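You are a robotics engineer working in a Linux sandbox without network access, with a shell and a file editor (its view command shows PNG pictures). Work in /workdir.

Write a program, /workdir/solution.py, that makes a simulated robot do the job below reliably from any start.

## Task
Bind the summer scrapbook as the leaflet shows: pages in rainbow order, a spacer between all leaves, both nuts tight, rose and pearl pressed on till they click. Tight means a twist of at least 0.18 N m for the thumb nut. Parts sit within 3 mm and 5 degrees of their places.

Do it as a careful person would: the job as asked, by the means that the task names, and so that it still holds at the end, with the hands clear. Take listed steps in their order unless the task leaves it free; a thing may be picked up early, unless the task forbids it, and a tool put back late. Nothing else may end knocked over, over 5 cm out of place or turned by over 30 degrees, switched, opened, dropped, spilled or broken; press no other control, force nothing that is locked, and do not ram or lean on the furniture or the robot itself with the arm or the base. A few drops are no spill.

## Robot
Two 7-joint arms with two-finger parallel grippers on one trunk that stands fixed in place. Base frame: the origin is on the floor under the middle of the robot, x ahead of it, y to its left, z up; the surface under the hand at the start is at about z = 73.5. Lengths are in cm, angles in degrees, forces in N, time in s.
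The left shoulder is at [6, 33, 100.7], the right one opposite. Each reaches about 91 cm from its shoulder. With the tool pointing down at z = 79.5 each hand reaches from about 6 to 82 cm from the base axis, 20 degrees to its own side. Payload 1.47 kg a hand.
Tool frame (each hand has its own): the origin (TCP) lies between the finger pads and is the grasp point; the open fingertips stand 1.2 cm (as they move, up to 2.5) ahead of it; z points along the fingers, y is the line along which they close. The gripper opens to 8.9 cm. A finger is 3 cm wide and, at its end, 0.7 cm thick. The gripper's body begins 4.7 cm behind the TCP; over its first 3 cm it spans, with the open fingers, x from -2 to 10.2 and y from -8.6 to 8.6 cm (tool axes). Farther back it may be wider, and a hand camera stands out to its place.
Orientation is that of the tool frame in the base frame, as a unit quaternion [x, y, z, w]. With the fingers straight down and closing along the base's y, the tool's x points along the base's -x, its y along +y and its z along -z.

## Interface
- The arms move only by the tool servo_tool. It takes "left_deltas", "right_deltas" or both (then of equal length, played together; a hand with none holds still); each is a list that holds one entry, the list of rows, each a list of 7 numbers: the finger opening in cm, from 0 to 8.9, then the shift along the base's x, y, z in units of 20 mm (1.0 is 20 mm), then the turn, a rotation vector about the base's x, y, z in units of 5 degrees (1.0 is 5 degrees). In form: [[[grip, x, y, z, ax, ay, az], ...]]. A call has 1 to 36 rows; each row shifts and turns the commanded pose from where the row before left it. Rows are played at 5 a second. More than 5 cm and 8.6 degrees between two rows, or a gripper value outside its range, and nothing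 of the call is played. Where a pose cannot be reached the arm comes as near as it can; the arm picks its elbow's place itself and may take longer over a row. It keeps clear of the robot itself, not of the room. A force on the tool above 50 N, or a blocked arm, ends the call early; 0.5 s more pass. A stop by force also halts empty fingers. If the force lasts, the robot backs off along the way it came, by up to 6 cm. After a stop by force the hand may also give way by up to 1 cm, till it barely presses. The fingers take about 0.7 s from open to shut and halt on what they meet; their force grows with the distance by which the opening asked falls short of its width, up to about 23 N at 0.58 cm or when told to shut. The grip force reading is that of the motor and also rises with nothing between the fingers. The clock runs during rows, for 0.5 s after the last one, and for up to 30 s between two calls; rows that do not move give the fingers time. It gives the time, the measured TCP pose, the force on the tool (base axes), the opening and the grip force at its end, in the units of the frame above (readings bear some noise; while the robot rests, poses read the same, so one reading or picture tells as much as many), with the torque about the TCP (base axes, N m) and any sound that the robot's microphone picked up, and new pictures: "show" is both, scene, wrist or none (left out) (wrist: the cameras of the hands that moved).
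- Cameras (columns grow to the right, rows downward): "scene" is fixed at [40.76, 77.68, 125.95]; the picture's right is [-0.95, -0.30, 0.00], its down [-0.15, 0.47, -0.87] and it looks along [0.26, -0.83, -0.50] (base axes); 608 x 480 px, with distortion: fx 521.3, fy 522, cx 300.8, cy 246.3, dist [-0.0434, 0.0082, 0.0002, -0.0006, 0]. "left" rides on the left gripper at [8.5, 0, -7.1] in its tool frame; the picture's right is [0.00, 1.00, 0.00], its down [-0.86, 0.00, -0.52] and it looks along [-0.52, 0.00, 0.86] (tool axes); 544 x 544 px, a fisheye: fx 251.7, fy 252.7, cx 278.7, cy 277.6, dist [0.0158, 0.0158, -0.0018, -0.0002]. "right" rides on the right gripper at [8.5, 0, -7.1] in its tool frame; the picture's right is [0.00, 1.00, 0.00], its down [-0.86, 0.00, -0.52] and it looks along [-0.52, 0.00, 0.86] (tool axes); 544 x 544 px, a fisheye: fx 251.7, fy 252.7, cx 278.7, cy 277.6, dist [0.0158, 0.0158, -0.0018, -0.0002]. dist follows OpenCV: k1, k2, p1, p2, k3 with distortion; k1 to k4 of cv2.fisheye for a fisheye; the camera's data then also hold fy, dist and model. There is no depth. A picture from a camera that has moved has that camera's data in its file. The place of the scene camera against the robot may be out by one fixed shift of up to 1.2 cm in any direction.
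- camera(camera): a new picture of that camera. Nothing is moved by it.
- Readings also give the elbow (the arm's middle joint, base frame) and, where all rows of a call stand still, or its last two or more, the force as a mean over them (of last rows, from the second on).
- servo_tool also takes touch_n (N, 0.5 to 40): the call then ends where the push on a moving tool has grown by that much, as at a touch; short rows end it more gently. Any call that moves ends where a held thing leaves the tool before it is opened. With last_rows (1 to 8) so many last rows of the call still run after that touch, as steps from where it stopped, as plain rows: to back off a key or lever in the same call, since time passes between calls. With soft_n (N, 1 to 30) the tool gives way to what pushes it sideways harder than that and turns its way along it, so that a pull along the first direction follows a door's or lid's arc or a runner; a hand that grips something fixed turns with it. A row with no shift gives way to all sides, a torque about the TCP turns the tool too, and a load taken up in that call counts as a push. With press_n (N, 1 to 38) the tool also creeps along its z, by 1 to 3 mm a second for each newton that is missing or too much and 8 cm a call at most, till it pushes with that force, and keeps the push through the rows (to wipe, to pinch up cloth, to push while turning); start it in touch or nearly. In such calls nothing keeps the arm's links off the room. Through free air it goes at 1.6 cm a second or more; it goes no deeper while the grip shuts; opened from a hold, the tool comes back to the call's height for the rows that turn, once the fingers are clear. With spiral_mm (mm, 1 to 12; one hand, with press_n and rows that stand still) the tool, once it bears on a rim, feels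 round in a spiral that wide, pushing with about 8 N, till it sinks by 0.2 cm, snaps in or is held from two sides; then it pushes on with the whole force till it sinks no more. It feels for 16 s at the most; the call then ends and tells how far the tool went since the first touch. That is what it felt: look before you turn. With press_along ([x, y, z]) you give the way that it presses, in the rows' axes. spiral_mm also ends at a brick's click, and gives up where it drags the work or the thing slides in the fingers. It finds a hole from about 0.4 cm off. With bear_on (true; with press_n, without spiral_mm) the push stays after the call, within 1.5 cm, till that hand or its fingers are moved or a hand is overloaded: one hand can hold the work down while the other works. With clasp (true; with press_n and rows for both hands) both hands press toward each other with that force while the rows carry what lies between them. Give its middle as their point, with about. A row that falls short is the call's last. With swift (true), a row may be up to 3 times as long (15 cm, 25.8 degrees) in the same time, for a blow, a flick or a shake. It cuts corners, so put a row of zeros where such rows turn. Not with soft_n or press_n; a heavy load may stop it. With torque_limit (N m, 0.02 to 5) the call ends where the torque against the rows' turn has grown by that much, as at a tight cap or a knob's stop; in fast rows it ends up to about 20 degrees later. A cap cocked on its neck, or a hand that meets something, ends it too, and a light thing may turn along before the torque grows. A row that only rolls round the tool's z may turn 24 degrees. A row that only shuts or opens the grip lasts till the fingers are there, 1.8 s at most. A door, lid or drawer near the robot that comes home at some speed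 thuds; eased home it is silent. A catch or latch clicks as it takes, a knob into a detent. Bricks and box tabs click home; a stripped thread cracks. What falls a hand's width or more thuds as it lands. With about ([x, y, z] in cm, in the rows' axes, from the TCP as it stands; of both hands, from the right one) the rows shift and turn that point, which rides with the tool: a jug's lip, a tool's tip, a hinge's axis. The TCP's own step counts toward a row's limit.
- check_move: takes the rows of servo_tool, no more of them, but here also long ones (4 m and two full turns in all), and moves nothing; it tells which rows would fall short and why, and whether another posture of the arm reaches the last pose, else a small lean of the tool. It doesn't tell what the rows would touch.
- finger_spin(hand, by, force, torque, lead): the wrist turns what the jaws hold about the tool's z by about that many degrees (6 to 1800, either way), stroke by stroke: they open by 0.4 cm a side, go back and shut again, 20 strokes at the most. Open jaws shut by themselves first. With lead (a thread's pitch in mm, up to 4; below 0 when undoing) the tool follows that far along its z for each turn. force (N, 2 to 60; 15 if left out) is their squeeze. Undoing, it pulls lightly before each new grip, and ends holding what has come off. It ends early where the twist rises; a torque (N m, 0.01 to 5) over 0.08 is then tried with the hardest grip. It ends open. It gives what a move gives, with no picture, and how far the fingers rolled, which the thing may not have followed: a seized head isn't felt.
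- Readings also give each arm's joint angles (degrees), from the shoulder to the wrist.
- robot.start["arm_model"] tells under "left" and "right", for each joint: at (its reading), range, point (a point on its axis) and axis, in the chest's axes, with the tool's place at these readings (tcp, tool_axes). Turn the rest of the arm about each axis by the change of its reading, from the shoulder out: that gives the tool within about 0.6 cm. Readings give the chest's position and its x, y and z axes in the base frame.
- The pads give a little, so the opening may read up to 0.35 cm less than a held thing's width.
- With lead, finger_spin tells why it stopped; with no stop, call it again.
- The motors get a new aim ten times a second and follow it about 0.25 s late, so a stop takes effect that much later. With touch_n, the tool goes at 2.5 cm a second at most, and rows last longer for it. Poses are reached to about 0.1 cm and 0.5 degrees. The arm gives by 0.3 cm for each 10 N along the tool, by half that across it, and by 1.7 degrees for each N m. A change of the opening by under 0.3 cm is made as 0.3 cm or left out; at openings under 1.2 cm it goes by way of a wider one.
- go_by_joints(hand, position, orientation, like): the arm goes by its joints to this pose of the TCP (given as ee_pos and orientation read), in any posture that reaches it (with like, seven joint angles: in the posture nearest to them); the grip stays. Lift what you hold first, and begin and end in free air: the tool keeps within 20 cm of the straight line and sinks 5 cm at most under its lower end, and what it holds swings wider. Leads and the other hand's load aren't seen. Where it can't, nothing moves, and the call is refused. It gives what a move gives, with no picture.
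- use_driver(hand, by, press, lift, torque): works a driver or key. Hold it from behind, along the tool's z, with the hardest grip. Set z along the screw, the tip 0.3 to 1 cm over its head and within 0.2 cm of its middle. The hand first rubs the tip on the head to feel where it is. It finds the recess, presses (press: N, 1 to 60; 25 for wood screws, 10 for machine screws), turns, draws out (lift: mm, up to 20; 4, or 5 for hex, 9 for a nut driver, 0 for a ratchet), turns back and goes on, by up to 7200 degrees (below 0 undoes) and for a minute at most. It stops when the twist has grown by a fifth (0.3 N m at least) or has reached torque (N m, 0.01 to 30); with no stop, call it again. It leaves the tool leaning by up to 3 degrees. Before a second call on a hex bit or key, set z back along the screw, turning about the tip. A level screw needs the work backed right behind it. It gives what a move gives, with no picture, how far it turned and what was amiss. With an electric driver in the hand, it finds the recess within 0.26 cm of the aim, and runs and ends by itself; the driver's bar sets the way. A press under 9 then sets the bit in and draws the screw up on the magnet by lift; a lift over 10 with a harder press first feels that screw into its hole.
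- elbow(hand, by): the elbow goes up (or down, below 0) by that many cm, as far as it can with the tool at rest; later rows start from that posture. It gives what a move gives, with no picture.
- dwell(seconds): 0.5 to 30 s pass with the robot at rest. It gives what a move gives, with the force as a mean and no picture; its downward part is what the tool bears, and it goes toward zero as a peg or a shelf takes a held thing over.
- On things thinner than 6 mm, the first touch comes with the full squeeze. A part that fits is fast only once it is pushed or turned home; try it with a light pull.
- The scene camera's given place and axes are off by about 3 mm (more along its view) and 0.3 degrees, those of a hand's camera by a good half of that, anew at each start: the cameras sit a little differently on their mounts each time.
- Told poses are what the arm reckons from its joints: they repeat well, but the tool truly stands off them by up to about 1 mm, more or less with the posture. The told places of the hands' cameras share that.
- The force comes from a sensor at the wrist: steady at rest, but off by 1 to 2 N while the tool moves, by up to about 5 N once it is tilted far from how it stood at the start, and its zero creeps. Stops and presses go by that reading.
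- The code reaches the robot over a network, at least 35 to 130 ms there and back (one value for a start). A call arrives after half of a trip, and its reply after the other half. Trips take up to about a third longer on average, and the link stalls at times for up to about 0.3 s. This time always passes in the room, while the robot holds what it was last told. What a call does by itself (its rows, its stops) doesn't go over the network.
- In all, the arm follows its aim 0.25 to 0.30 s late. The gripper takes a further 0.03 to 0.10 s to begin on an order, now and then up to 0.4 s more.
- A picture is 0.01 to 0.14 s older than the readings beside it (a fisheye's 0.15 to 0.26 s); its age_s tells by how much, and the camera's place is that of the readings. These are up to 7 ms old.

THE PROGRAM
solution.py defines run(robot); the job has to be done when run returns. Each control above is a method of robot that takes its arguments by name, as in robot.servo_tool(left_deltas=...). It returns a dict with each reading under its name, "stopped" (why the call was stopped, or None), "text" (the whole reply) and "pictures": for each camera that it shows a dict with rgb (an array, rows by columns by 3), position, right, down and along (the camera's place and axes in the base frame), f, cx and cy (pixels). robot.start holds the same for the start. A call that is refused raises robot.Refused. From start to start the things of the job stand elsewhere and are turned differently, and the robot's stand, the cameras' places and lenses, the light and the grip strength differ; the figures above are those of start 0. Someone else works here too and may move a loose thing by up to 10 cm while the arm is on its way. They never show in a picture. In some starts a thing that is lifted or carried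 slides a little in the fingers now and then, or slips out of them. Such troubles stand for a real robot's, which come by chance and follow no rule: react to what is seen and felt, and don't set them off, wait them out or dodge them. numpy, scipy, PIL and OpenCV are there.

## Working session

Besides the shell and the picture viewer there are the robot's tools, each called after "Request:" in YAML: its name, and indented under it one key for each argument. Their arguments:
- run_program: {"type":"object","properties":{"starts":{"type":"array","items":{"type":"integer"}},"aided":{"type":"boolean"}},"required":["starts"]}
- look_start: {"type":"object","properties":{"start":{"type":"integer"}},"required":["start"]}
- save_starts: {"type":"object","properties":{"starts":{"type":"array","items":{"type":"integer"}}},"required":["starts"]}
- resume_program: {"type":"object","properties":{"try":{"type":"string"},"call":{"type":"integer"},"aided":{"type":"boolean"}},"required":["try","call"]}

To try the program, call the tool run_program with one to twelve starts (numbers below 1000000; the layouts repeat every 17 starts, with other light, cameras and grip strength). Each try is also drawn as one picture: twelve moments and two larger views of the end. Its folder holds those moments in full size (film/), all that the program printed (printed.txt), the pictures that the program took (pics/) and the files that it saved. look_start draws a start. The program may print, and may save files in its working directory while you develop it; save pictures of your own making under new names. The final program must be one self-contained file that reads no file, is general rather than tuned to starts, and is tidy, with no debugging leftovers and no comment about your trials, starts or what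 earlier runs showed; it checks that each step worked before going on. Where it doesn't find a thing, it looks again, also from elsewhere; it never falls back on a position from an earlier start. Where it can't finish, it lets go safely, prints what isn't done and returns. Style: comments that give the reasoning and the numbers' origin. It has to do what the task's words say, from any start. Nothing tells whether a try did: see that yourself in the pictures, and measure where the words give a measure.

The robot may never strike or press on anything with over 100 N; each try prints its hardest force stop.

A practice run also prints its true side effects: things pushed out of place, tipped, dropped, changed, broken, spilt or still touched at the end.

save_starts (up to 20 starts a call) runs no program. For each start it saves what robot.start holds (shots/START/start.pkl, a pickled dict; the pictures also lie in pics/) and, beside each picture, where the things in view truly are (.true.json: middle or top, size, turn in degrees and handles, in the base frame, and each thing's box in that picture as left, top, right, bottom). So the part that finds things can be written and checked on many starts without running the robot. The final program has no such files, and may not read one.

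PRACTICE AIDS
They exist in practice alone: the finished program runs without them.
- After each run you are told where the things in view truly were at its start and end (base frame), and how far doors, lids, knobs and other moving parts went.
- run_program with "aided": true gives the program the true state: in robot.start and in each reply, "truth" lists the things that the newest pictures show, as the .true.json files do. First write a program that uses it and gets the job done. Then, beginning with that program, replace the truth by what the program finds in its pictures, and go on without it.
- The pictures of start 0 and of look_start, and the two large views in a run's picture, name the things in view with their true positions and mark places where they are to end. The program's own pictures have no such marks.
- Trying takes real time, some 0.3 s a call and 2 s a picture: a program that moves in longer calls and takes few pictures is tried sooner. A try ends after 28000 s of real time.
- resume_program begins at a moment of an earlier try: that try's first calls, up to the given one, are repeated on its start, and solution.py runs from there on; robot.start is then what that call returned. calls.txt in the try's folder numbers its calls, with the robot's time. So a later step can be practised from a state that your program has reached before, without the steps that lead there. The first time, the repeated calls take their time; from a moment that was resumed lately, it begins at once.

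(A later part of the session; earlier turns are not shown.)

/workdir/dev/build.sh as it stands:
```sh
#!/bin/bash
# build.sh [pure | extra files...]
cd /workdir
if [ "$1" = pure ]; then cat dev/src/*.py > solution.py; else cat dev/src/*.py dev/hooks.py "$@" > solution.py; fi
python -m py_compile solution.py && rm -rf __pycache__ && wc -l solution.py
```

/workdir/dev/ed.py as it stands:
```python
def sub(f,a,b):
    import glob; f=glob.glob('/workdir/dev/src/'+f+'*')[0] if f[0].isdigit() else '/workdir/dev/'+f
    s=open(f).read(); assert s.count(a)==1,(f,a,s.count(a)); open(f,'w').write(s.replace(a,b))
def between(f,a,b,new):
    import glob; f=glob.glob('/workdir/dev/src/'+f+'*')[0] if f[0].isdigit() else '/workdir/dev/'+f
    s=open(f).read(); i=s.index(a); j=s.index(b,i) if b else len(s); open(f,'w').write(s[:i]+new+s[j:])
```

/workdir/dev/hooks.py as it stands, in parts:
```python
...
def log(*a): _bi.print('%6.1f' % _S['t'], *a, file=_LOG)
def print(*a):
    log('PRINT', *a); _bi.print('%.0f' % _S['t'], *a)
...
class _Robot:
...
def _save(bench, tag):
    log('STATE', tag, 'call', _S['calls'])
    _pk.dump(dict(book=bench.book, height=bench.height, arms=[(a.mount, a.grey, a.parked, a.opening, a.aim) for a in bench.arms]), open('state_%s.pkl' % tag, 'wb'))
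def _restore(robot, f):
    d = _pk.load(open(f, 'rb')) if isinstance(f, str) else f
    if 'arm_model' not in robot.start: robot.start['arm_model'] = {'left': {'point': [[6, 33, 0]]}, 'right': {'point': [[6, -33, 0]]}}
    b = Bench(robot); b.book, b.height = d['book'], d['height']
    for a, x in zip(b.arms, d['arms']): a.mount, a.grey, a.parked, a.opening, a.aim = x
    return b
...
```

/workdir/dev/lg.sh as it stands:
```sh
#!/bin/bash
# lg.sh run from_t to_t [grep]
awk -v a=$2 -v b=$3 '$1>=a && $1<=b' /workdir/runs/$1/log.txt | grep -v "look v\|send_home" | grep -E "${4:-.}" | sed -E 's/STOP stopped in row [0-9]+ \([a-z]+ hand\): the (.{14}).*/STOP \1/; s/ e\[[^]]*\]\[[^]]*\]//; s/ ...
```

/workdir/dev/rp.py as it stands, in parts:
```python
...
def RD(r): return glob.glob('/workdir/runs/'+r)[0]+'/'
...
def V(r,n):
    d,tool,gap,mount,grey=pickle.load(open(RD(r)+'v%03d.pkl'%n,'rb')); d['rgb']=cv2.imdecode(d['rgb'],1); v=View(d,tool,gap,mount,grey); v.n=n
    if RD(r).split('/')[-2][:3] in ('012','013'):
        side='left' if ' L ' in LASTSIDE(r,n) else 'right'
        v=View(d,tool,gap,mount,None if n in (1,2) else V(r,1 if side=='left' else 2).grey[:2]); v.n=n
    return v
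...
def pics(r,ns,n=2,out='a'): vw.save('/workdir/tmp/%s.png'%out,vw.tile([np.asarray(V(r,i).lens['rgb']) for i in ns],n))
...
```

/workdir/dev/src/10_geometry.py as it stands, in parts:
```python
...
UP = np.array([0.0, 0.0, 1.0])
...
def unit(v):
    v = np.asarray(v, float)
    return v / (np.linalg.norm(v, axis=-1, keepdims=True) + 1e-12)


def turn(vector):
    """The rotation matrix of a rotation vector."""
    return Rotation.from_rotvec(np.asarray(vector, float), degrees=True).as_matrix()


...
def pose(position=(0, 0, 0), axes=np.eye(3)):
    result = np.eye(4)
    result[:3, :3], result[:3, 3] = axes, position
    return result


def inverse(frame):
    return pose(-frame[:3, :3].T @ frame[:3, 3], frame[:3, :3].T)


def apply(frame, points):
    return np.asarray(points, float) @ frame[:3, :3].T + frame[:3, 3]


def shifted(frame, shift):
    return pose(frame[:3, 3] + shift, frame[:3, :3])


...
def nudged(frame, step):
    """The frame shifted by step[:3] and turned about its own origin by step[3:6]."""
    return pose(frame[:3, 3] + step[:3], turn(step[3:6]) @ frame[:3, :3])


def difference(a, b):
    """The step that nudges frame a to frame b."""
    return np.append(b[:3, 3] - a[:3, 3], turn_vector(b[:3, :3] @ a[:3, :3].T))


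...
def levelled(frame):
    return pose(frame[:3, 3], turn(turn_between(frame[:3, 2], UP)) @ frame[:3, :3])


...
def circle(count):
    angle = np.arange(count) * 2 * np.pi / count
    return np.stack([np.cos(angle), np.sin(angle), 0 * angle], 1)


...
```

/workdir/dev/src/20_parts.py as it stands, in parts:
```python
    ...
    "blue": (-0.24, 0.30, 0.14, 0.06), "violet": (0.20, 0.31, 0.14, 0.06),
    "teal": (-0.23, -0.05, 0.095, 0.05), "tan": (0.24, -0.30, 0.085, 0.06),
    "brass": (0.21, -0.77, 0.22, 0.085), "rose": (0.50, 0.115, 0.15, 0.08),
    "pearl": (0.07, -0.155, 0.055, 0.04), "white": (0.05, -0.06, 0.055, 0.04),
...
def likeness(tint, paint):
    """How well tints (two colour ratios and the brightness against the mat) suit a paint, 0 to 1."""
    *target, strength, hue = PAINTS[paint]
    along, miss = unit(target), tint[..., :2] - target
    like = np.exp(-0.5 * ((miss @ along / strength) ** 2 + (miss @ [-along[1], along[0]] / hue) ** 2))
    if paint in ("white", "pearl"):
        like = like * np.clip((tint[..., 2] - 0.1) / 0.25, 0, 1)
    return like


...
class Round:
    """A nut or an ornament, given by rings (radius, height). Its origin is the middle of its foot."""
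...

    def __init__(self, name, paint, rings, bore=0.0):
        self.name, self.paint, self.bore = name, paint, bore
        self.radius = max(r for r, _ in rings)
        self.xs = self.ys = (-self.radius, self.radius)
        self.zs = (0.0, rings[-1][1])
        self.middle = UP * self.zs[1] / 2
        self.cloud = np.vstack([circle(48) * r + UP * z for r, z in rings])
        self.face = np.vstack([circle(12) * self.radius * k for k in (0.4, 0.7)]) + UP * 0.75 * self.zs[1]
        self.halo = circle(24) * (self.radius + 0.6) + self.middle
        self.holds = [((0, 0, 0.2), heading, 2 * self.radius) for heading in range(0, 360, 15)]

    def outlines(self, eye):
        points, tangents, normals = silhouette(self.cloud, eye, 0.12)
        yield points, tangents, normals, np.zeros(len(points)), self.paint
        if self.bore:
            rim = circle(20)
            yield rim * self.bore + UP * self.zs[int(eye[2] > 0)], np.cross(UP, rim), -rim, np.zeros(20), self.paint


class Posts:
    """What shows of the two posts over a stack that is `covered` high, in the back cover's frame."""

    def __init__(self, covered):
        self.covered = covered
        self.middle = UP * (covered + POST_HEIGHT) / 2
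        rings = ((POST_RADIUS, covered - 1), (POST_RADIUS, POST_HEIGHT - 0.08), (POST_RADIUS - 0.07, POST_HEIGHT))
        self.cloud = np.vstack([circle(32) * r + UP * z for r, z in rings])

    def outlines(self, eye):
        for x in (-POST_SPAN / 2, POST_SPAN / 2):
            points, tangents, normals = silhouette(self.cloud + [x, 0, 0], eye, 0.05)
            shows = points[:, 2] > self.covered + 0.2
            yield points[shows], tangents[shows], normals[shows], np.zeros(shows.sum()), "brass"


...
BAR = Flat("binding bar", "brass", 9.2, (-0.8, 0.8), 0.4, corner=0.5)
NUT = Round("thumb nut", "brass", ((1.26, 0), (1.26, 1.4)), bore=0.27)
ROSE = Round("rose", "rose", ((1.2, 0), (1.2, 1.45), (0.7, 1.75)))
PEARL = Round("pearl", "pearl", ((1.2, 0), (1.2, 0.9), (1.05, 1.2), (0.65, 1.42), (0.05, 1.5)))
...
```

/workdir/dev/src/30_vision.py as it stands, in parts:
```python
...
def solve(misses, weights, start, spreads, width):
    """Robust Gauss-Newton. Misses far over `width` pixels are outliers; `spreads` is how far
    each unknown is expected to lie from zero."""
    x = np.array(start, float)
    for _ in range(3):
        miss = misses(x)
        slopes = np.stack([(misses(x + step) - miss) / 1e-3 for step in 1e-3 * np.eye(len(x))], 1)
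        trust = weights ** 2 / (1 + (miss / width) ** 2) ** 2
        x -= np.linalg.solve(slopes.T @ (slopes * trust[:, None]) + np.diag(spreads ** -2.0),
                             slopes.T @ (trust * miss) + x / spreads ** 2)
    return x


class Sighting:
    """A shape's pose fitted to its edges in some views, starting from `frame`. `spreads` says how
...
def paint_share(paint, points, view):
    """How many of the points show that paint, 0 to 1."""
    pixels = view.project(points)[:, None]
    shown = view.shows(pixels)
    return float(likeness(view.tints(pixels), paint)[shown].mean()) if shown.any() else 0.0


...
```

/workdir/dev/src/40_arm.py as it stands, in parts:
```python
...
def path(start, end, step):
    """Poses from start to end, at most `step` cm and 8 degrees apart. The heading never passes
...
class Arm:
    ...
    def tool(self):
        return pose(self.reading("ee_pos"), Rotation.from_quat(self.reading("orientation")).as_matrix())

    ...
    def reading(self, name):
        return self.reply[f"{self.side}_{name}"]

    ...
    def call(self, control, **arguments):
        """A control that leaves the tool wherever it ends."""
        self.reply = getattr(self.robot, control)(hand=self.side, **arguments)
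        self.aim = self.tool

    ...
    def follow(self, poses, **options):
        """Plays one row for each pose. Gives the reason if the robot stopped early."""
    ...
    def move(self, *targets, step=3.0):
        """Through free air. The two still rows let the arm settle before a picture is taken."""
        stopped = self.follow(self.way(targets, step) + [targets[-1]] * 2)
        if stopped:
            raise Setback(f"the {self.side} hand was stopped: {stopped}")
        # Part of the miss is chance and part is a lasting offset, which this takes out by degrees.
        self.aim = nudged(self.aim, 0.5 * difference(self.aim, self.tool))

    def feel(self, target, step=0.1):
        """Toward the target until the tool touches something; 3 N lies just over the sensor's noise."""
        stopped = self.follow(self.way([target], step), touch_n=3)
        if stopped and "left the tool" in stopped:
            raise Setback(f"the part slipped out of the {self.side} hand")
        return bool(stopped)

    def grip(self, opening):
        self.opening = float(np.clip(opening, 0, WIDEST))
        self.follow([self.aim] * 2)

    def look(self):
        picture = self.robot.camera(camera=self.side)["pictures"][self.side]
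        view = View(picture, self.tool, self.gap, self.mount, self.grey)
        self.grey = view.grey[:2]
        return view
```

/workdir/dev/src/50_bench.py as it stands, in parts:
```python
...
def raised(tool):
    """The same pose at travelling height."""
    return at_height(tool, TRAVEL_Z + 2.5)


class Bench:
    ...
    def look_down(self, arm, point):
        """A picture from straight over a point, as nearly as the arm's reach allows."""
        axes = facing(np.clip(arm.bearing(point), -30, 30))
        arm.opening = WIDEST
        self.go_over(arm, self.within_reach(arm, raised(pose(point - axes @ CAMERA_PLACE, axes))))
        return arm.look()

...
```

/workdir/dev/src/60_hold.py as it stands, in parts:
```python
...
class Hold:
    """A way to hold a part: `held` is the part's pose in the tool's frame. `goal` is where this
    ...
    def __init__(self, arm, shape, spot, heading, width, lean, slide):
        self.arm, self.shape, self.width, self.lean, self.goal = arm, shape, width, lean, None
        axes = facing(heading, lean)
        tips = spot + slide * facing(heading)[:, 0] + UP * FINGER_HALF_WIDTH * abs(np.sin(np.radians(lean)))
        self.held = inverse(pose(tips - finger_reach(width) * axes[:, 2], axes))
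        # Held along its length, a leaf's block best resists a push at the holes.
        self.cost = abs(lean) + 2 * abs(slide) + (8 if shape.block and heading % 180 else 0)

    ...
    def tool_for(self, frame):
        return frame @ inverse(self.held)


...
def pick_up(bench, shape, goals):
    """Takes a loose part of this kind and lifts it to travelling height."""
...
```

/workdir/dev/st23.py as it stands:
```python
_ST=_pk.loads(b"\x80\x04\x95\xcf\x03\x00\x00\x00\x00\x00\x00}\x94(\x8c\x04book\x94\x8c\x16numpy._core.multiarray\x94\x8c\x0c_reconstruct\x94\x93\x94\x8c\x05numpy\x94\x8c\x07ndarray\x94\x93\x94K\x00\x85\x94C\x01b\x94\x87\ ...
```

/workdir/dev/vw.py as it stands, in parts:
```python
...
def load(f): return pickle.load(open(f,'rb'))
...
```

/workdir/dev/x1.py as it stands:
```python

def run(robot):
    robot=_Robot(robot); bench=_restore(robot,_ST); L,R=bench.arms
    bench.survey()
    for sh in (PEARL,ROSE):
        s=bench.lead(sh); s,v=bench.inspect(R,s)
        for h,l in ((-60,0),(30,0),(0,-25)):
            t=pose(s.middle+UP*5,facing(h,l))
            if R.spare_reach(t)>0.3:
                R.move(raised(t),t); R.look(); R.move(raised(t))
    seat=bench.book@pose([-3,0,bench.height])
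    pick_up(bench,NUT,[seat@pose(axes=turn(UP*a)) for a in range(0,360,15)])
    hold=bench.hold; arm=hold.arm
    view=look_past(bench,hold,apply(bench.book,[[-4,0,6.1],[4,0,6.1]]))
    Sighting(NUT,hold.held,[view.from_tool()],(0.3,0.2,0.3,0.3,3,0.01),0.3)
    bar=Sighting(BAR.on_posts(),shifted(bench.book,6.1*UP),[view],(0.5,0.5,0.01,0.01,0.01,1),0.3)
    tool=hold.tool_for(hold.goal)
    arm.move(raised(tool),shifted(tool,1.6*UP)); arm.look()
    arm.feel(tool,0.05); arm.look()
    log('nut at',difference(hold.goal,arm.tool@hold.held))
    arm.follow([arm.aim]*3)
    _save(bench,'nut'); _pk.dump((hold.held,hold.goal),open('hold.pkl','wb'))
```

View /workdir/tmp/a.png

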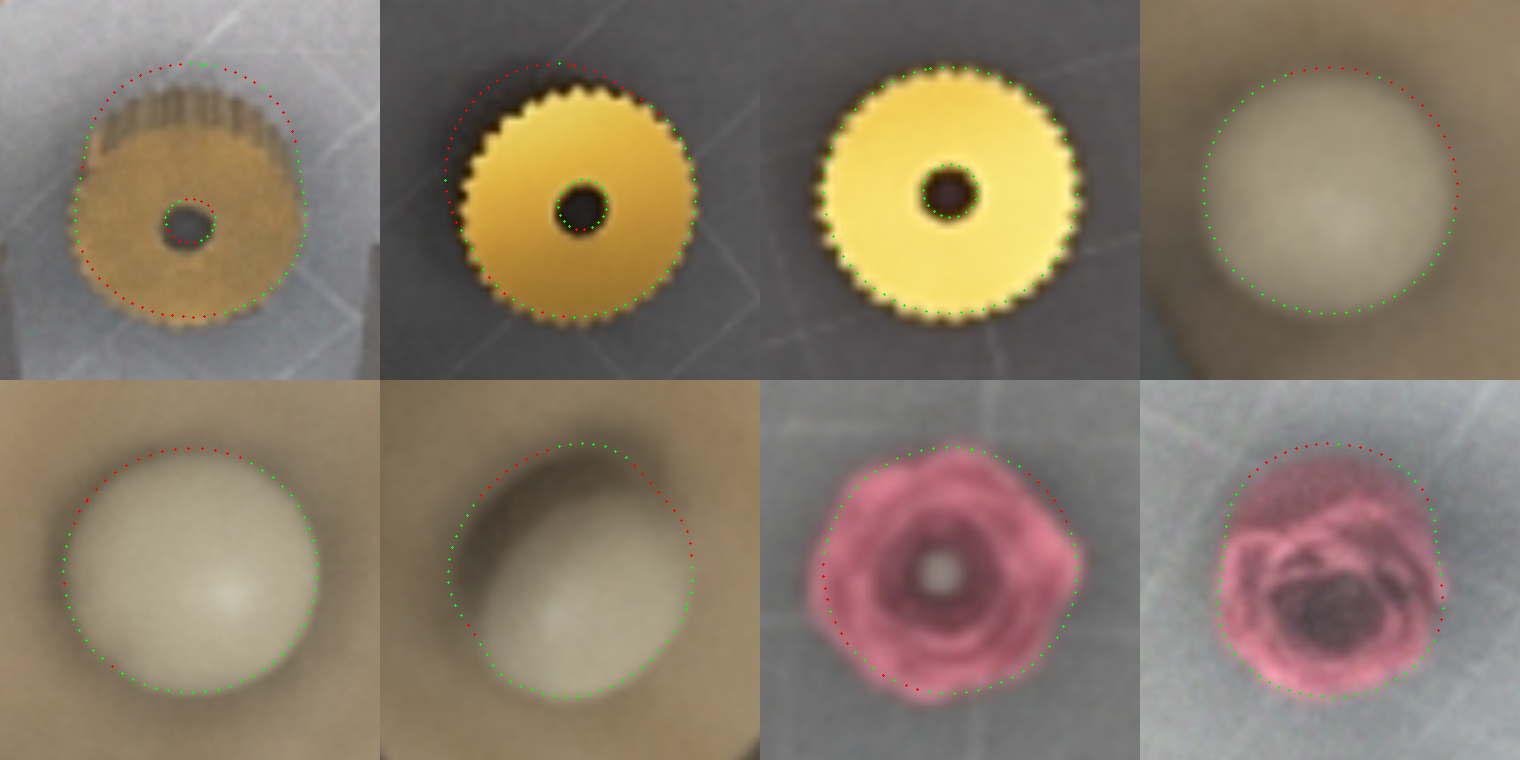

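```bash
cd /workdir/dev; python - <<'EOF'
from ed import *
sub('20','''    along, miss = unit(target), tint[..., :2] - target
''','''    # Shade washes a colour out, to half its strength at half the mat's brightness.
    along, miss = unit(target), tint[..., :2] / np.clip(1.07 + 0.7 * tint[..., 2:], 0.5, 1) - target
''')
sub('20','"teal": (-0.23, -0.05, 0.095, 0.05), "tan": (0.24, -0.30, 0.085, 0.06),\n    "brass": (0.21, -0.77, 0.22, 0.085), "rose": (0.50, 0.115, 0.15, 0.08),','"teal": (-0.23, -0.05, 0.095, 0.05), "tan": (0.25, -0.31, 0.075, 0.06),\n    "brass": (0.21, -0.77, 0.22, 0.10), "rose": (0.52, 0.115, 0.15, 0.08),')
sub('20','''    def __init__(self, name, paint, rings, bore=0.0):
        self.name, self.paint, self.bore = name, paint, bore
''','''    def __init__(self, name, paint, rings):
        self.name, self.paint = name, paint
''')
between('20','        if self.bore:','class Posts','''

class Nut(Round):
    """Its knurled side mirrors the dark mat, so only the edges of its upper face count."""

    def outlines(self, eye):
        rim = circle(40)
        for radius, outward in ((self.radius, rim), (0.29, -rim)):
            yield rim * radius + UP * self.zs[1], np.cross(UP, rim), outward, np.zeros(len(rim)), self.paint


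''')
sub('20','NUT = Round("thumb nut", "brass", ((1.26, 0), (1.26, 1.4)), bore=0.27)','NUT = Nut("thumb nut", "brass", ((1.28, 0), (1.28, 1.4)))')
sub('20','((1.2, 0), (1.2, 1.45), (0.7, 1.75))','((1.2, 0), (1.2, 0.9), (1.27, 1.4), (0.7, 1.75))')
between('x1.py','    for sh in (PEARL','    seat=','')
exec(open('rp.py').read())
r='014_start23'
for ns in ([10],[11],[10,11]):
  for p in ((76.5,11.5,74.4),(76.5,6.5,74.4)):
    vs=[V(r,n) for n in ns]; s=Sighting(NUT,pose(np.add(p,[.2,-.2,.3])),vs,NUT.spreads); print(ns,s.frame[:3,3],s.support,paint_share('brass',apply(s.frame,NUT.face),vs[-1]))
for sh,p,nss in ((ROSE,(74,-30.1,74.4),([7],[8],[9],[7,8],[7,9],[8,9])),(PEARL,(73,-70.3,73.5),([5],[6],[5,6]))):
  for ns in nss:
    vs=[V(r,n) for n in ns]; s=Sighting(sh,pose(np.add(p,[.2,-.2,.3])),vs,NUT.spreads); print(ns,s.frame[:3,3],s.support,paint_share(sh.paint,apply(s.frame,sh.face),vs[-1]))
EOF
./build.sh dev/st23.py dev/x1.py
```

```text
[10] [76.46 11.53 74.08] 1.0 0.537344135457204
[10] [76.46  6.41 74.02] 1.0 0.30334239078428554
[11] [76.41 11.66 74.27] 0.975 0.47932677490917425
[11] [76.39  6.55 74.23] 1.0 0.7642173659320503
[10, 11] [76.48 11.55 74.49] 1.0 0.47229562862552155
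[10, 11] [76.47  6.54 74.41] 1.0 0.7614688044947172
[7] [ 73.94 -30.03  73.92] 0.9705882352941176 0.9341552076194201
[8] [ 73.85 -29.81  73.97] 0.9722222222222222 0.9466118764160157
[9] [ 73.8  -30.14  73.94] 0.7083333333333334 0.8684292680812978
[7, 8] [ 73.95 -30.03  74.25] 0.8357142857142857 0.9409313876365756
[7, 9] [ 73.95 -30.04  74.12] 0.7642857142857142 0.8765086522799027
[8, 9] [ 73.95 -30.03  74.23] 0.6875 0.8802289056357866
[5] [ 72.97 -70.28  73.24] 1.0 0.9036045680837305
[6] [ 72.43 -72.54  71.95] 0.6153846153846154 0.900587565946061
[5, 6] [ 72.96 -70.28  73.56] 0.921875 0.9434514918940625
1229 solution.py
```

Request:
resume_program:
  try: "013_start23"
  call: 362

```text
start 23: the program crashed; ended at 693 s after 19 calls; force stops 0; side effects: none; picture: runs/015_start23/film.png
truly, at the start (base frame, cm): spacer strip middle [67.5, 19.1, 75.5], turned -90.0 degrees; scrapbook page middle [53.5, 13.6, 75.7], turned -90.0 degrees; spacer strip middle [67.5, 15.5, 75.5], turned -90.0 degrees; scrapbook page middle [53.5, -35.4, 75.7], turned -90.0 degrees; spacer strip middle [67.5, 11.9, 75.5], turned -90.0 degrees; scrapbook page middle [53.5, -2.4, 75.7], turned -90.0 degrees; spacer strip middle [67.5, 8.3, 75.5], turned -90.0 degrees; scrapbook page middle [53.5, -51.4, 75.7], turned -90.0 degrees; spacer strip middle [67.5, -48.9, 75.5], turned -90.0 degrees; scrapbook page middle [53.0, -18.9, 75.7], turned -90.0 degrees; spacer strip middle [67.5, -52.5, 75.5], turned -90.0 degrees; scrapbook page middle [66.3, -2.4, 75.7], turned -90.0 degrees; spacer strip middle [67.5, -56.1, 75.5], turned -90.0 degrees; scrapbook front cover middle [66.3, -35.0, 75.9], turned -90.0 degrees; binding bar middle [67.5, -45.3, 75.4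], turned -90.0 degrees; thumb nut middle [76.5, 11.5, 75.1], turned -90.0 degrees
truly, at the end (base frame, cm): scrapbook page middle [66.3, -19.0, 75.8], turned -90.0 degrees; scrapbook page middle [66.3, -18.9, 76.6], turned -89.0 degrees; scrapbook page middle [66.3, -19.0, 77.4], turned -90.0 degrees; scrapbook page middle [66.3, -19.0, 78.2], turned -90.0 degrees; scrapbook page middle [66.3, -19.0, 78.9], turned -90.0 degrees; scrapbook page middle [66.3, -18.9, 79.7], turned -90.0 degrees; scrapbook front cover middle [66.2, -18.5, 80.8], turned -90.0 degrees; binding bar middle [66.3, -13.0, 80.7], turned -89.0 degrees; thumb nut middle [71.7, 19.5, 75.1], turned -89.0 degrees; thumb nut middle [76.5, 6.5, 75.1], turned -90.0 degrees; rose stud middle [74.0, -30.1, 75.1], turned -179.0 degrees; pearl stud middle [68.2, -62.4, 74.2], turned 147.0 degrees; scrapbook leaflet middle [94.3, -13.1, 86.8], turned -81.0 degrees; scrapbook back cover middle [66.3, -18.5, 78.2], turned -90.0 degrees; blue shorts middle [64.7, 43.4, 76.7], its own corners (two of the hem, then the upper outer ends) [[60.2, 44.8, 73.6], [61.5, 32.1, 73.6], [72.4, 31.7, 74.1], [74.8, 44.7, 73.8]], the middle of its top edge [67.3, 35.7, 73.6], 19% lying open; project board middle [63.5, -18.5, 74.4], turned -90.0 degrees
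Traceback (most recent call last):
  File "solution.py", line 1219, in run
    pick_up(bench,NUT,[seat@pose(axes=turn(UP*a)) for a in range(0,360,15)])
    ~~~~~~~^^^^^^^^^^^^^^^^^^^^^^^^^^^^^^^^^^^^^^^^^^^^^^^^^^^^^^^^^^^^^^^^^
  File "solution.py", line 955, in pick_up
    raise Setback(f"the {shape.name} has moved")
<run_path>.Setback: the thumb nut has moved
```

```bash
cd /workdir/dev; python - <<'EOF'
from ed import *
sub('x1.py','''    pick_up(bench,NUT,[seat@pose(axes=turn(UP*a)) for a in range(0,360,15)])
''','''    for _ in range(3):
        try: pick_up(bench,NUT,[seat@pose(axes=turn(UP*a)) for a in range(0,360,15)]); break
        except Setback as e: print(e)
''')
EOF
./build.sh dev/st23.py dev/x1.py
```

```text
1231 solution.py
```

Request:
resume_program:
  try: "013_start23"
  call: 362

```text
start 23: the program ran to its end; ended at 723 s after 36 calls; force stops 0; side effects: al nut1 is still touched; picture: runs/016_start23/film.png
truly, at the start (base frame, cm): spacer strip middle [67.5, 19.1, 75.5], turned -90.0 degrees; scrapbook page middle [53.5, 13.6, 75.7], turned -90.0 degrees; spacer strip middle [67.5, 15.5, 75.5], turned -90.0 degrees; scrapbook page middle [53.5, -35.4, 75.7], turned -90.0 degrees; spacer strip middle [67.5, 11.9, 75.5], turned -90.0 degrees; scrapbook page middle [53.5, -2.4, 75.7], turned -90.0 degrees; spacer strip middle [67.5, 8.3, 75.5], turned -90.0 degrees; scrapbook page middle [53.5, -51.4, 75.7], turned -90.0 degrees; spacer strip middle [67.5, -48.9, 75.5], turned -90.0 degrees; scrapbook page middle [53.0, -18.9, 75.7], turned -90.0 degrees; spacer strip middle [67.5, -52.5, 75.5], turned -90.0 degrees; scrapbook page middle [66.3, -2.4, 75.7], turned -90.0 degrees; spacer strip middle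 [67.5, -56.1, 75.5], turned -90.0 degrees; scrapbook front cover middle [66.3, -35.0, 75.9], turned -90.0 degrees; binding bar middle [67.5, -45.3, 75.4], turned -90.0 degrees; thumb nut middle [76.5, 11.5, 75.1], turned -90.0 degrees
truly, at the end (base frame, cm): scrapbook page middle [66.3, -19.0, 75.8], turned -90.0 degrees; scrapbook page middle [66.3, -18.9, 76.6], turned -89.0 degrees; scrapbook page middle [66.3, -19.0, 77.4], turned -90.0 degrees; scrapbook page middle [66.3, -19.0, 78.2], turned -90.0 degrees; scrapbook page middle [66.3, -19.0, 78.9], turned -90.0 degrees; scrapbook page middle [66.3, -18.9, 79.7], turned -90.0 degrees; scrapbook front cover middle [66.2, -18.5, 80.8], turned -90.0 degrees; binding bar middle [66.3, -13.0, 80.7], turned -89.0 degrees; thumb nut middle [71.7, 19.5, 75.1], turned -89.0 degrees; thumb nut middle [63.3, -13.0, 82.2], turned -135.0 degrees; rose stud middle [74.0, -30.1, 75.1], turned -179.0 degrees; pearl stud middle [68.2, -62.4, 74.2], turned 147.0 degrees; scrapbook back cover middle [66.3, -18.5, 78.2], turned -90.0 degrees; project board middle [63.5, -18.5, 74.4], turned -90.0 degrees; scrapbook leaflet middle [94.3, -13.1, 86.8], turned -81.0 degrees
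693 the thumb nut has moved
```

```bash
cd /workdir/dev; W=200 ./lg.sh 016_start23 0 9999 | grep -v "survey\|park" | tail -22; tail -2 ../runs/016_start23/calls.txt; python - <<'EOF'
exec(open('rp.py').read())
r='016_start23'; n=len(glob.glob(RD(r)+'v*.pkl')); print(n)
pics(r,range(n-3,n),3)
EOF
```

```text
 693.4 hold thumb nut left lean 6 w 2.56 cost 8.1 [-0.68 0.68 2.83] rv[-4.2 -4.2] yaw -45.0 0.2s
 696.2 #20 L move<go_over [68.35 14.03 86.84] rv[-0.1 -0.1] yaw -16.9 F [1.0, 0.3, -0.1] Tz 0.02 gap 8.86 0.0 
 696.2 fit2 thumb nut recognise<inspect [6] [76.4 11.7 73.85] rv[-0. 0.] yaw -0.0 d [-0.02 0.14 -0.05] [-0. 0. -0.] sup 0.19 weak 0.12 vis 1.00 paint 0.00 0.00
 696.2 spot thumb nut 6 ['[71.6 19.7 74.6] 0.84', '[76.5 6.4 74.7] 0.33', '[71.5 19.8 74.5] 0.84', '[76.5 6.4 74.6] 0.33'] 0.1s
 697.9 #22 L move<go_over [68.49 9.42 86.73] rv[0.2 -0.2] yaw -20.9 F [1.0, 0.5, 0.0] Tz 0.01 gap 8.86 0.0 
 697.9 fit3 thumb nut recognise<inspect [7] [76.48 6.56 73.98] rv[0. 0.] yaw -0.0 d [0.01 0.13 -0.06] [0. 0. -0.] sup 1.00 weak 1.00 vis 1.00 paint 0.66 0.00
 697.9 hold thumb nut left lean 9 w 2.56 cost 11.4 [-1.09 0. 2.89] rv[0. -9.] yaw 0.0 0.2s
 700.0 #24 L move<go_over [75.45 6.58 86.75] rv[0.1 -8.9] yaw -0.1 F [0.7, 0.7, 0.1] Tz 0.0 gap 3.67 0.1 
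 703.9 #25 L feel<pick_up [75.39 6.6 78.88] rv[0.1 -8.9] yaw -0.2 F [0.8, 0.6, 0.1] Tz 0.0 gap 3.67 0.0 
 703.9 fit4 thumb nut recognise<pick_up [8] [76.31 6.54 74.18] rv[-0. 0.] yaw -0.0 d [-0.17 -0.03 0.2 ] [-0. 0. -0.] sup 0.99 weak 0.97 vis 1.00 paint 0.40 0.00
 703.9 fit5 thumb nut pick_up<run [7, 8] [76.47 6.54 74.47] rv[-0. -0.] yaw 0.0 d [-0.01 -0.02 0.49] [-0. -0. -0.] sup 0.99 weak 0.97 vis 1.00 paint 0.66 0.00
 708.3 #27 L pick_up<run [75.44 6.51 77.44] rv[0.1 -8.9] yaw -0.2 F [0.7, 0.6, 0.2] Tz 0.01 gap 3.67 0.0 
 709.6 #28 L grip<pick_up [75.43 6.49 77.46] rv[-0.1 -8.9] yaw -0.1 F [0.5, 0.8, 0.1] Tz 0.0 gap 2.56 21.7 
 711.6 #29 L move<pick_up [75.45 6.51 86.79] rv[-0.1 -8.9] yaw -0.1 F [0.7, 0.6, -0.3] Tz 0.0 gap 2.56 22.0 
 714.3 #30 L move<go_over [59.28 -9.74 86.88] rv[-6.4 -6.3] yaw -44.5 F [0.8, 0.7, -0.2] Tz -0.01 gap 2.56 21.9 
 714.3 fit6 thumb nut run<<module> [9] [0.5 0. 3.19] rv[0.1 -7.5] yaw -0.1 d [-0.06 0.06 0.07] [-0. 1.5 -0. ] sup 0.87 weak 0.64 vis 0.78 paint 0.26 0.01
 714.3 fit7 binding bar run<<module> [9] [66.28 -12.96 80.94] rv[0. 0.] yaw 0.5 d [0.04 0.05 0. ] [0. -0. -0.] sup 1.00 weak 1.00 vis 1.00 paint 0.67 0.00
 716.1 #32 L move<run [62.44 -12.33 85.55] rv[-6.4 -6.3] yaw -44.9 F [0.6, 0.7, -0.4] Tz -0.01 gap 2.56 22.1 
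 721.6 #34 L feel<run [62.51 -12.28 84.51] rv[-6.4 -6.2] yaw -44.7 F [0.9, 1.5, 0.1] Tz 0.01 gap 2.56 21.7 STOP force on the t
 721.6 nut at [0.04 0.06 0.58 -0.02 0.1 -0.08]
 723.1 #36 L run<<module> [62.52 -12.29 84.51] rv[-6.4 -6.2] yaw -44.7 F [0.1, 3.2, 0.5] Tz 0.0 gap 2.56 22.4 
 723.1 STATE nut call 36
397 721.8 s camera
398 723.1 s servo_tool
12
```

View /workdir/tmp/a.png

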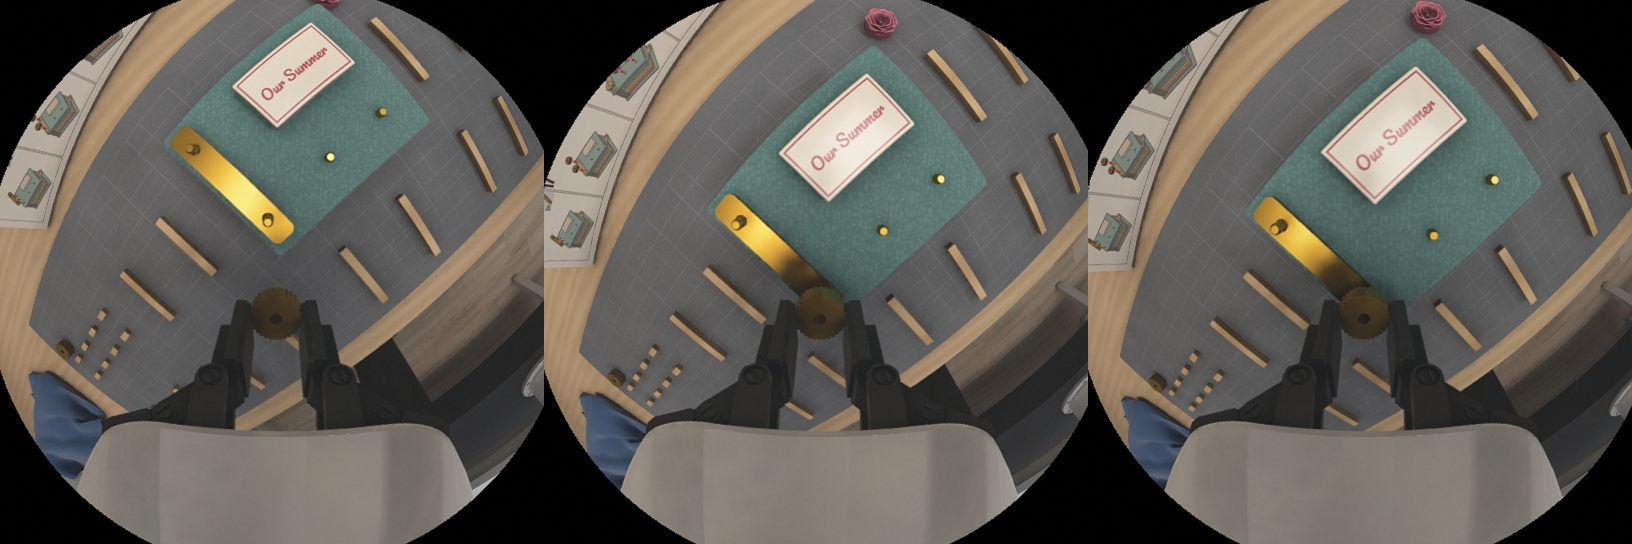

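```bash
cd /workdir/dev; cat > mkst.py <<'EOF'
import pickle,sys,glob,os
d=glob.glob('/workdir/runs/'+sys.argv[1])[0]
st=pickle.load(open(d+'/state_%s.pkl'%sys.argv[2],'rb'))
if os.path.exists(d+'/hold.pkl'): st['hold']=pickle.load(open(d+'/hold.pkl','rb'))
open('/workdir/dev/stx.py','w').write('\n_ST=_pk.loads(%r)\n'%pickle.dumps(st))
EOF
python mkst.py 016_start23 nut
cat > x2.py <<'EOF'

def run(robot):
    robot=_Robot(robot); bench=_restore(robot,_ST); L,R=bench.arms; held,goal=_ST['hold']; arm=L
    nut=arm.tool@held
    def twist(a,**k):
        n=int(abs(a)/7.5); n0=arm.aim@held
        r=arm.follow([nudged(n0,[0,0,0,0,0,a*(i+1)/n])@inverse(held) for i in range(n)],**k)
        log('nut at',difference(goal,arm.tool@held),arm.reading('wrist_torque'),arm.reply['text'][:300].replace('\n',' '))
    twist(-60,torque_limit=0.2)
    arm.feel(shifted(arm.aim,0.4*UP),0.05); log('pull',difference(goal,arm.tool@held))
    arm.feel(shifted(arm.aim,-0.6*UP),0.05); log('push',difference(goal,arm.tool@held))
    nut=arm.tool@held
    arm.grip(3.8); arm.move(raised(arm.aim))
    v=bench.look_down(R,nut[:3,3]); s=Sighting(NUT,levelled(nut),[v],NUT.spreads)
    hold=Hold(R,NUT,(0,0,0.3),90,2.56,0,0)
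    R.opening=3.7; t=hold.tool_for(pose(s.frame[:3,3])); t[2,3]=hold.tool_for(pose(nut[:3,3]))[2,3]
    R.move(raised(t),shifted(t,1.8*UP)); s=Sighting(NUT,levelled(nut),[v,R.look()],NUT.spreads)
    t=hold.tool_for(pose(s.frame[:3,3])); R.feel(t); R.move(t)
    _save(bench,'spin')
    for i in range(5):
        R.call('finger_spin',by=720,lead=1.25,torque=0.25,force=15); log(R.reply['text'].split('t:')[0][:600]); log({k:v for k,v in R.reply.items() if k not in('text','pictures') and not k.startswith('left')})
        R.look()
        if R.reply['stopped'] or 'twist' in R.reply['text']: break
    print(R.reply['text'])
EOF
./build.sh dev/stx.py dev/x2.py
```

```text
1237 solution.py
```

Request:
resume_program:
  try: "016_start23"
  call: 398

```text
start 23: the program ran to its end; ended at 900 s after 19 calls; force stops 0; side effects: none; picture: runs/017_start23/film.png
truly, at the start (base frame, cm): spacer strip middle [67.5, 19.1, 75.5], turned -90.0 degrees; scrapbook page middle [53.5, 13.6, 75.7], turned -90.0 degrees; spacer strip middle [67.5, 15.5, 75.5], turned -90.0 degrees; scrapbook page middle [53.5, -35.4, 75.7], turned -90.0 degrees; spacer strip middle [67.5, 11.9, 75.5], turned -90.0 degrees; scrapbook page middle [53.5, -2.4, 75.7], turned -90.0 degrees; spacer strip middle [67.5, 8.3, 75.5], turned -90.0 degrees; scrapbook page middle [53.5, -51.4, 75.7], turned -90.0 degrees; spacer strip middle [67.5, -48.9, 75.5], turned -90.0 degrees; scrapbook page middle [53.0, -18.9, 75.7], turned -90.0 degrees; spacer strip middle [67.5, -52.5, 75.5], turned -90.0 degrees; scrapbook page middle [66.3, -2.4, 75.7], turned -90.0 degrees; spacer strip middle [67.5, -56.1, 75.5], turned -90.0 degrees; scrapbook front cover middle [66.3,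 -35.0, 75.9], turned -90.0 degrees; binding bar middle [67.5, -45.3, 75.4], turned -90.0 degrees; thumb nut middle [76.5, 11.5, 75.1], turned -90.0 degrees
truly, at the end (base frame, cm): scrapbook page middle [66.3, -19.0, 75.8], turned -90.0 degrees; scrapbook page middle [66.3, -18.9, 76.6], turned -90.0 degrees; scrapbook page middle [66.3, -19.0, 77.4], turned -90.0 degrees; scrapbook page middle [66.2, -19.0, 78.2], turned -90.0 degrees; scrapbook page middle [66.3, -19.0, 79.1], turned -90.0 degrees; scrapbook page middle [66.2, -18.9, 79.9], turned -90.0 degrees; scrapbook front cover middle [66.1, -18.5, 80.9], turned -91.0 degrees; binding bar middle [66.3, -13.0, 80.6], turned -90.0 degrees; thumb nut middle [71.7, 19.5, 75.1], turned -89.0 degrees; thumb nut middle [63.3, -13.0, 81.5], turned -179.0 degrees; rose stud middle [74.0, -30.1, 75.1], turned -179.0 degrees; pearl stud middle [68.2, -62.4, 74.2], turned 147.0 degrees; scrapbook back cover middle [66.3, -18.5, 78.2], turned -90.0 degrees; project board middle [63.5, -18.5, 74.4], turned -90.0 degrees; scrapbook leaflet middle [94.3, -13.1, 86.8], turned -81.0 degrees; blue shorts middle [64.7, 43.4, 76.7], its own corners (two of the hem, then the upper outer ends) [[60.2, 44.8, 73.6], [61.5, 32.1, 73.6], [72.4, 31.7, 74.1], [74.8, 44.7, 73.8]], the middle of its top edge [67.3, 35.7, 73.6], 19% lying open
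900 t: 900.0
left_ee_pos: [40.02, 52.0, 99.5]
left_orientation: [1.0, 0.001, 0.002, 0.0]
left_wrist_force: [0.8, 0.6, 0.0]
left_mean force: [0.74, 0.64, 0.02]
left_wrist_torque: [-0.07, 0.15, 0.03]
left_finger_gap: 3.74
left_grip_force: 0.0
left_joint angles: [-8.5, -17.5, -18.6, 129.3, -5.9, 67.3, -24.0]
left_elbow: [1.7, 34.09, 130.09]
right_ee_pos: [63.4, -13.06, 83.56]
right_orientation: [0.921, -0.39, -0.008, 0.0]
right_wrist_force: [-0.6, -0.5, 0.6]
right_mean force: [-0.54, -0.47, 0.71]
right_wrist_torque: [0.08, -0.1, -0.02]
right_finger_gap: 3.82
right_grip_force: 0.0
right_joint angles: [22.9, 34.9, -4.9, 90.5, 4.0, 55.6, 62.5]
right_elbow: [25.58, -25.2, 121.79]
chest position: [-0.01, 0.01, 100.71]
chest axes: [[1.0, 0.0, 0.0], [0.0, 1.0, 0.0], [0.0, 0.0, 1.0]]
fingers rolled: 635.0
strokes: 6
stopped: it turns too hard, or the strokes slip, at about 0.24 N m
```

```bash
cd /workdir/dev; W=420 ./lg.sh 017_start23 0 9999 | grep -v "survey\|park" | tail -32
```

```text
 725.4 #1 L twist<run [63.51 -11.99 84.51] rv[-8.4 2.2] yaw -104.7 F [2.8, 0.6, -0.2] Tz 0.04 gap 2.56 21.5 
 725.4 nut at [0.06 0.04 0.57 0.29 -0. -60.05] [-0.05, 0.13, 0.04] t: 725.4 left_ee_pos: [63.51, -11.99, 84.51] left_orientation: [-0.609, 0.789, -0.046, -0.06] left_wrist_force: [2.8, 0.6, -0.2] left_wrist_torque: [-0.05, 0.13, 0.04] left_finger_gap: 2.56 left_grip_force: 21.5 left_joint angles: [29.5, 66.9, 18.6, 35.6, -9.3, 75.5, -66.0] left_elbow: [30.29, 17.3,
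 727.0 #2 L feel<run [63.52 -11.98 84.5 ] rv[-8.5 2.3] yaw -104.6 F [2.1, 0.2, -0.9] Tz 0.0 gap 2.56 22.0 STOP force on the t
 727.0 pull [0.07 0.04 0.57 0.19 0.05 -59.97]
 728.8 #3 L feel<run [63.53 -11.98 84.5 ] rv[-8.5 2.3] yaw -104.6 F [1.8, 0.2, 0.8] Tz 0.01 gap 2.56 22.4 STOP force on the t
 728.8 push [0.08 0.04 0.57 0.19 0.05 -59.97]
 730.0 #4 L grip<run [63.53 -11.98 84.5 ] rv[-8.5 2.2] yaw -104.6 F [0.8, 0.5, 0.1] Tz 0.01 gap 3.74 0.0 
 731.3 #5 L move<run [63.5 -12. 86.76] rv[-8.5 2.3] yaw -104.6 F [0.7, 0.5, 0.3] Tz 0.0 gap 3.74 0.1 
 740.1 #8 R move<go_over [55.32 -15.75 86.7 ] rv[0.2 0.2] yaw 19.1 F [-0.6, -0.5, 0.6] Tz -0.01 gap 8.89 0.0 
 740.1 fit0 thumb nut run<<module> [0] [63.22 -13.02 81.36] rv[-0. 0.] yaw -104.5 d [-0.11 -0.03 -0.15] [-0. 0. -0.] sup 0.74 weak 0.72 vis 1.00 paint 0.39 0.07
 743.6 #10 R move<run [63.24 -13.02 86.06] rv[-0.2 0. ] yaw 89.9 F [-0.5, -0.5, 0.6] Tz -0.01 gap 3.67 0.0 
 743.6 fit1 thumb nut run<<module> [0, 1] [63.24 -13.02 81.42] rv[0. 0.] yaw -104.5 d [-0.09 -0.03 -0.09] [0. 0. -0.] sup 0.84 weak 0.81 vis 1.00 paint 0.39 0.07
 748.2 #12 R feel<run [63.23 -12.98 84.2 ] rv[-0.2 0. ] yaw 89.9 F [-0.5, -0.6, 0.6] Tz 0.0 gap 3.67 0.1 
 749.5 #13 R move<run [63.22 -12.99 84.19] rv[-0.2 0. ] yaw 89.9 F [-0.5, -0.8, 0.7] Tz 0.0 gap 3.67 0.0 
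 749.5 STATE spin call 13
 790.2 #14 R run<<module> finger_spin [63.26 -13.01 83.99] rv[-0.2 0. ] yaw -90.4 F [-0.5, -0.6, 0.5] Tz -0.02 gap 3.82 0.0 {'fingers rolled': 720.0, 'strokes': 5} 
 790.2 
 790.2 {'stopped': None, 't': 790.2, 'right_ee_pos': [63.26, -13.01, 83.99], 'right_orientation': [-0.705, 0.71, -0.001, -0.001], 'right_wrist_force': [-0.5, -0.6, 0.5], 'right_mean force': [-0.49, -0.6, 0.48], 'right_wrist_torque': [0.09, -0.07, -0.02], 'right_finger_gap': 3.82, 'right_grip_force': 0.0, 'right_joint angles': [31.4, 34.7, -15.1, 91.4, 10.1, 55.3, 103.5], 'right_elbow': [24.5, -23.29, 121.9], 'chest p
 839.3 #16 R run<<module> finger_spin [63.3 -13.01 83.73] rv[0.1 0.7] yaw -90.3 F [-0.4, -0.7, 0.7] Tz -0.03 gap 3.82 0.1 {'fingers rolled': 720.0, 'strokes': 5} 
 839.3 
 839.3 {'stopped': None, 't': 839.3, 'right_ee_pos': [63.3, -13.01, 83.73], 'right_orientation': [-0.705, 0.709, 0.005, -0.004], 'right_wrist_force': [-0.4, -0.7, 0.7], 'right_mean force': [-0.39, -0.67, 0.68], 'right_wrist_torque': [0.13, -0.08, -0.03], 'right_finger_gap': 3.82, 'right_grip_force': 0.1, 'right_joint angles': [29.9, 35.2, -13.5, 90.5, 9.7, 56.1, 103.6], 'right_elbow': [24.92, -23.61, 121.71], 'chest 
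 900.0 #18 R run<<module> finger_spin [63.4 -13.06 83.56] rv[0.4 0.8] yaw -45.9 F [-0.6, -0.5, 0.6] Tz -0.02 gap 3.82 0.0 STOP it turns too hard, or the strokes slip, at about 0.24 N m {'fingers rolled': 635.0, 'strokes': 6} 
 900.0 
 900.0 {'stopped': 'it turns too hard, or the strokes slip, at about 0.24 N m', 't': 900.0, 'right_ee_pos': [63.4, -13.06, 83.56], 'right_orientation': [0.921, -0.39, -0.008, 0.0], 'right_wrist_force': [-0.6, -0.5, 0.6], 'right_mean force': [-0.54, -0.47, 0.71], 'right_wrist_torque': [0.08, -0.1, -0.02], 'right_finger_gap': 3.82, 'right_grip_force': 0.0, 'right_joint angles': [22.9, 34.9, -4.9, 90.5, 4.0, 55.6, 62.5]
 900.0 PRINT t: 900.0
```

```bash
cd /workdir/dev; cat > x3.py <<'EOF'

def run(robot):
    robot=_Robot(robot); bench=_restore(robot,_ST); L,R=bench.arms; held,goal=_ST['hold']; arm=L
    nut=levelled(arm.tool@held); nut[:2,3]=goal[:2,3]+[0.04,0.0]; total=0
    def at(a,tot): return nudged(nut,[0,0,-tot/360*0.125,0,0,a])@inverse(held)
    def truth():
        r=robot.camera(camera='left'); log('TRUTH',[(t.get('name') or t,) for t in r['truth']] if 0 else str(r['truth'])[:2500])
    a=0; first=True
    for stroke in range(25):
        while a>-60+1e-6:
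            tq=arm.reading('wrist_torque')[2]; d=min(7.5 if total>1700 or tq>0.08 else 120,a+60); n=int(round(d/7.5))
            arm.follow([at(a-7.5*(i+1),total+7.5*(i+1)) for i in range(n)]); a-=d; total+=d
            log('TQ',total,arm.reading('wrist_torque'),arm.reading('wrist_force'),(arm.tool@held)[:3,3],arm.gap)
            tq=arm.reading('wrist_torque')[2]
            if tq>0.2 and first: first=False; truth()
            if tq>0.4: break
        arm.grip(3.5)
        if tq>0.4: break
        arm.follow([at(a+7.5*(i+1),total) for i in range(16)]); a+=120
        arm.grip(1.7)
    truth()
    arm.move(raised(arm.aim)); arm.look()
EOF
./build.sh dev/stx.py dev/x3.py
```

```text
1235 solution.py
```

Request:
resume_program:
  try: "016_start23"
  call: 398
  aided: true

```text
start 23: the program ran to its end; ended at 1083 s after 253 calls; force stops 0; side effects: al nut1 is still touched; picture: runs/018_start23/film.png
truly, at the start (base frame, cm): spacer strip middle [67.5, 19.1, 75.5], turned -90.0 degrees; scrapbook page middle [53.5, 13.6, 75.7], turned -90.0 degrees; spacer strip middle [67.5, 15.5, 75.5], turned -90.0 degrees; scrapbook page middle [53.5, -35.4, 75.7], turned -90.0 degrees; spacer strip middle [67.5, 11.9, 75.5], turned -90.0 degrees; scrapbook page middle [53.5, -2.4, 75.7], turned -90.0 degrees; spacer strip middle [67.5, 8.3, 75.5], turned -90.0 degrees; scrapbook page middle [53.5, -51.4, 75.7], turned -90.0 degrees; spacer strip middle [67.5, -48.9, 75.5], turned -90.0 degrees; scrapbook page middle [53.0, -18.9, 75.7], turned -90.0 degrees; spacer strip middle [67.5, -52.5, 75.5], turned -90.0 degrees; scrapbook page middle [66.3, -2.4, 75.7], turned -90.0 degrees; spacer strip middle [67.5, -56.1, 75.5], turned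 -90.0 degrees; scrapbook front cover middle [66.3, -35.0, 75.9], turned -90.0 degrees; binding bar middle [67.5, -45.3, 75.4], turned -90.0 degrees; thumb nut middle [76.5, 11.5, 75.1], turned -90.0 degrees
truly, at the end (base frame, cm): scrapbook page middle [65.2, -19.2, 78.5], turned -92.0 degrees; scrapbook page middle [65.3, -19.1, 79.3], turned -92.0 degrees; scrapbook page middle [65.4, -19.2, 80.1], turned -92.0 degrees; scrapbook page middle [65.5, -19.2, 80.9], turned -92.0 degrees; scrapbook page middle [65.6, -19.2, 81.7], turned -92.0 degrees; scrapbook page middle [65.6, -19.1, 82.5], turned -92.0 degrees; scrapbook front cover middle [65.7, -18.7, 83.6], turned -93.0 degrees; binding bar middle [66.0, -13.3, 83.3], turned -93.0 degrees; thumb nut middle [71.7, 19.4, 75.1], turned -89.0 degrees; thumb nut middle [63.2, -13.2, 84.6], turned 121.0 degrees; rose stud middle [74.0, -30.1, 75.1], turned -179.0 degrees; pearl stud middle [68.2, -62.4, 74.2], turned 147.0 degrees; scrapbook back cover middle [65.5, -18.7, 80.9], turned -92.0 degrees; project board middle [63.5, -18.5, 74.4], turned -90.0 degrees; scrapbook leaflet middle [94.3, -13.1, 86.8], turned -81.0 degrees
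```

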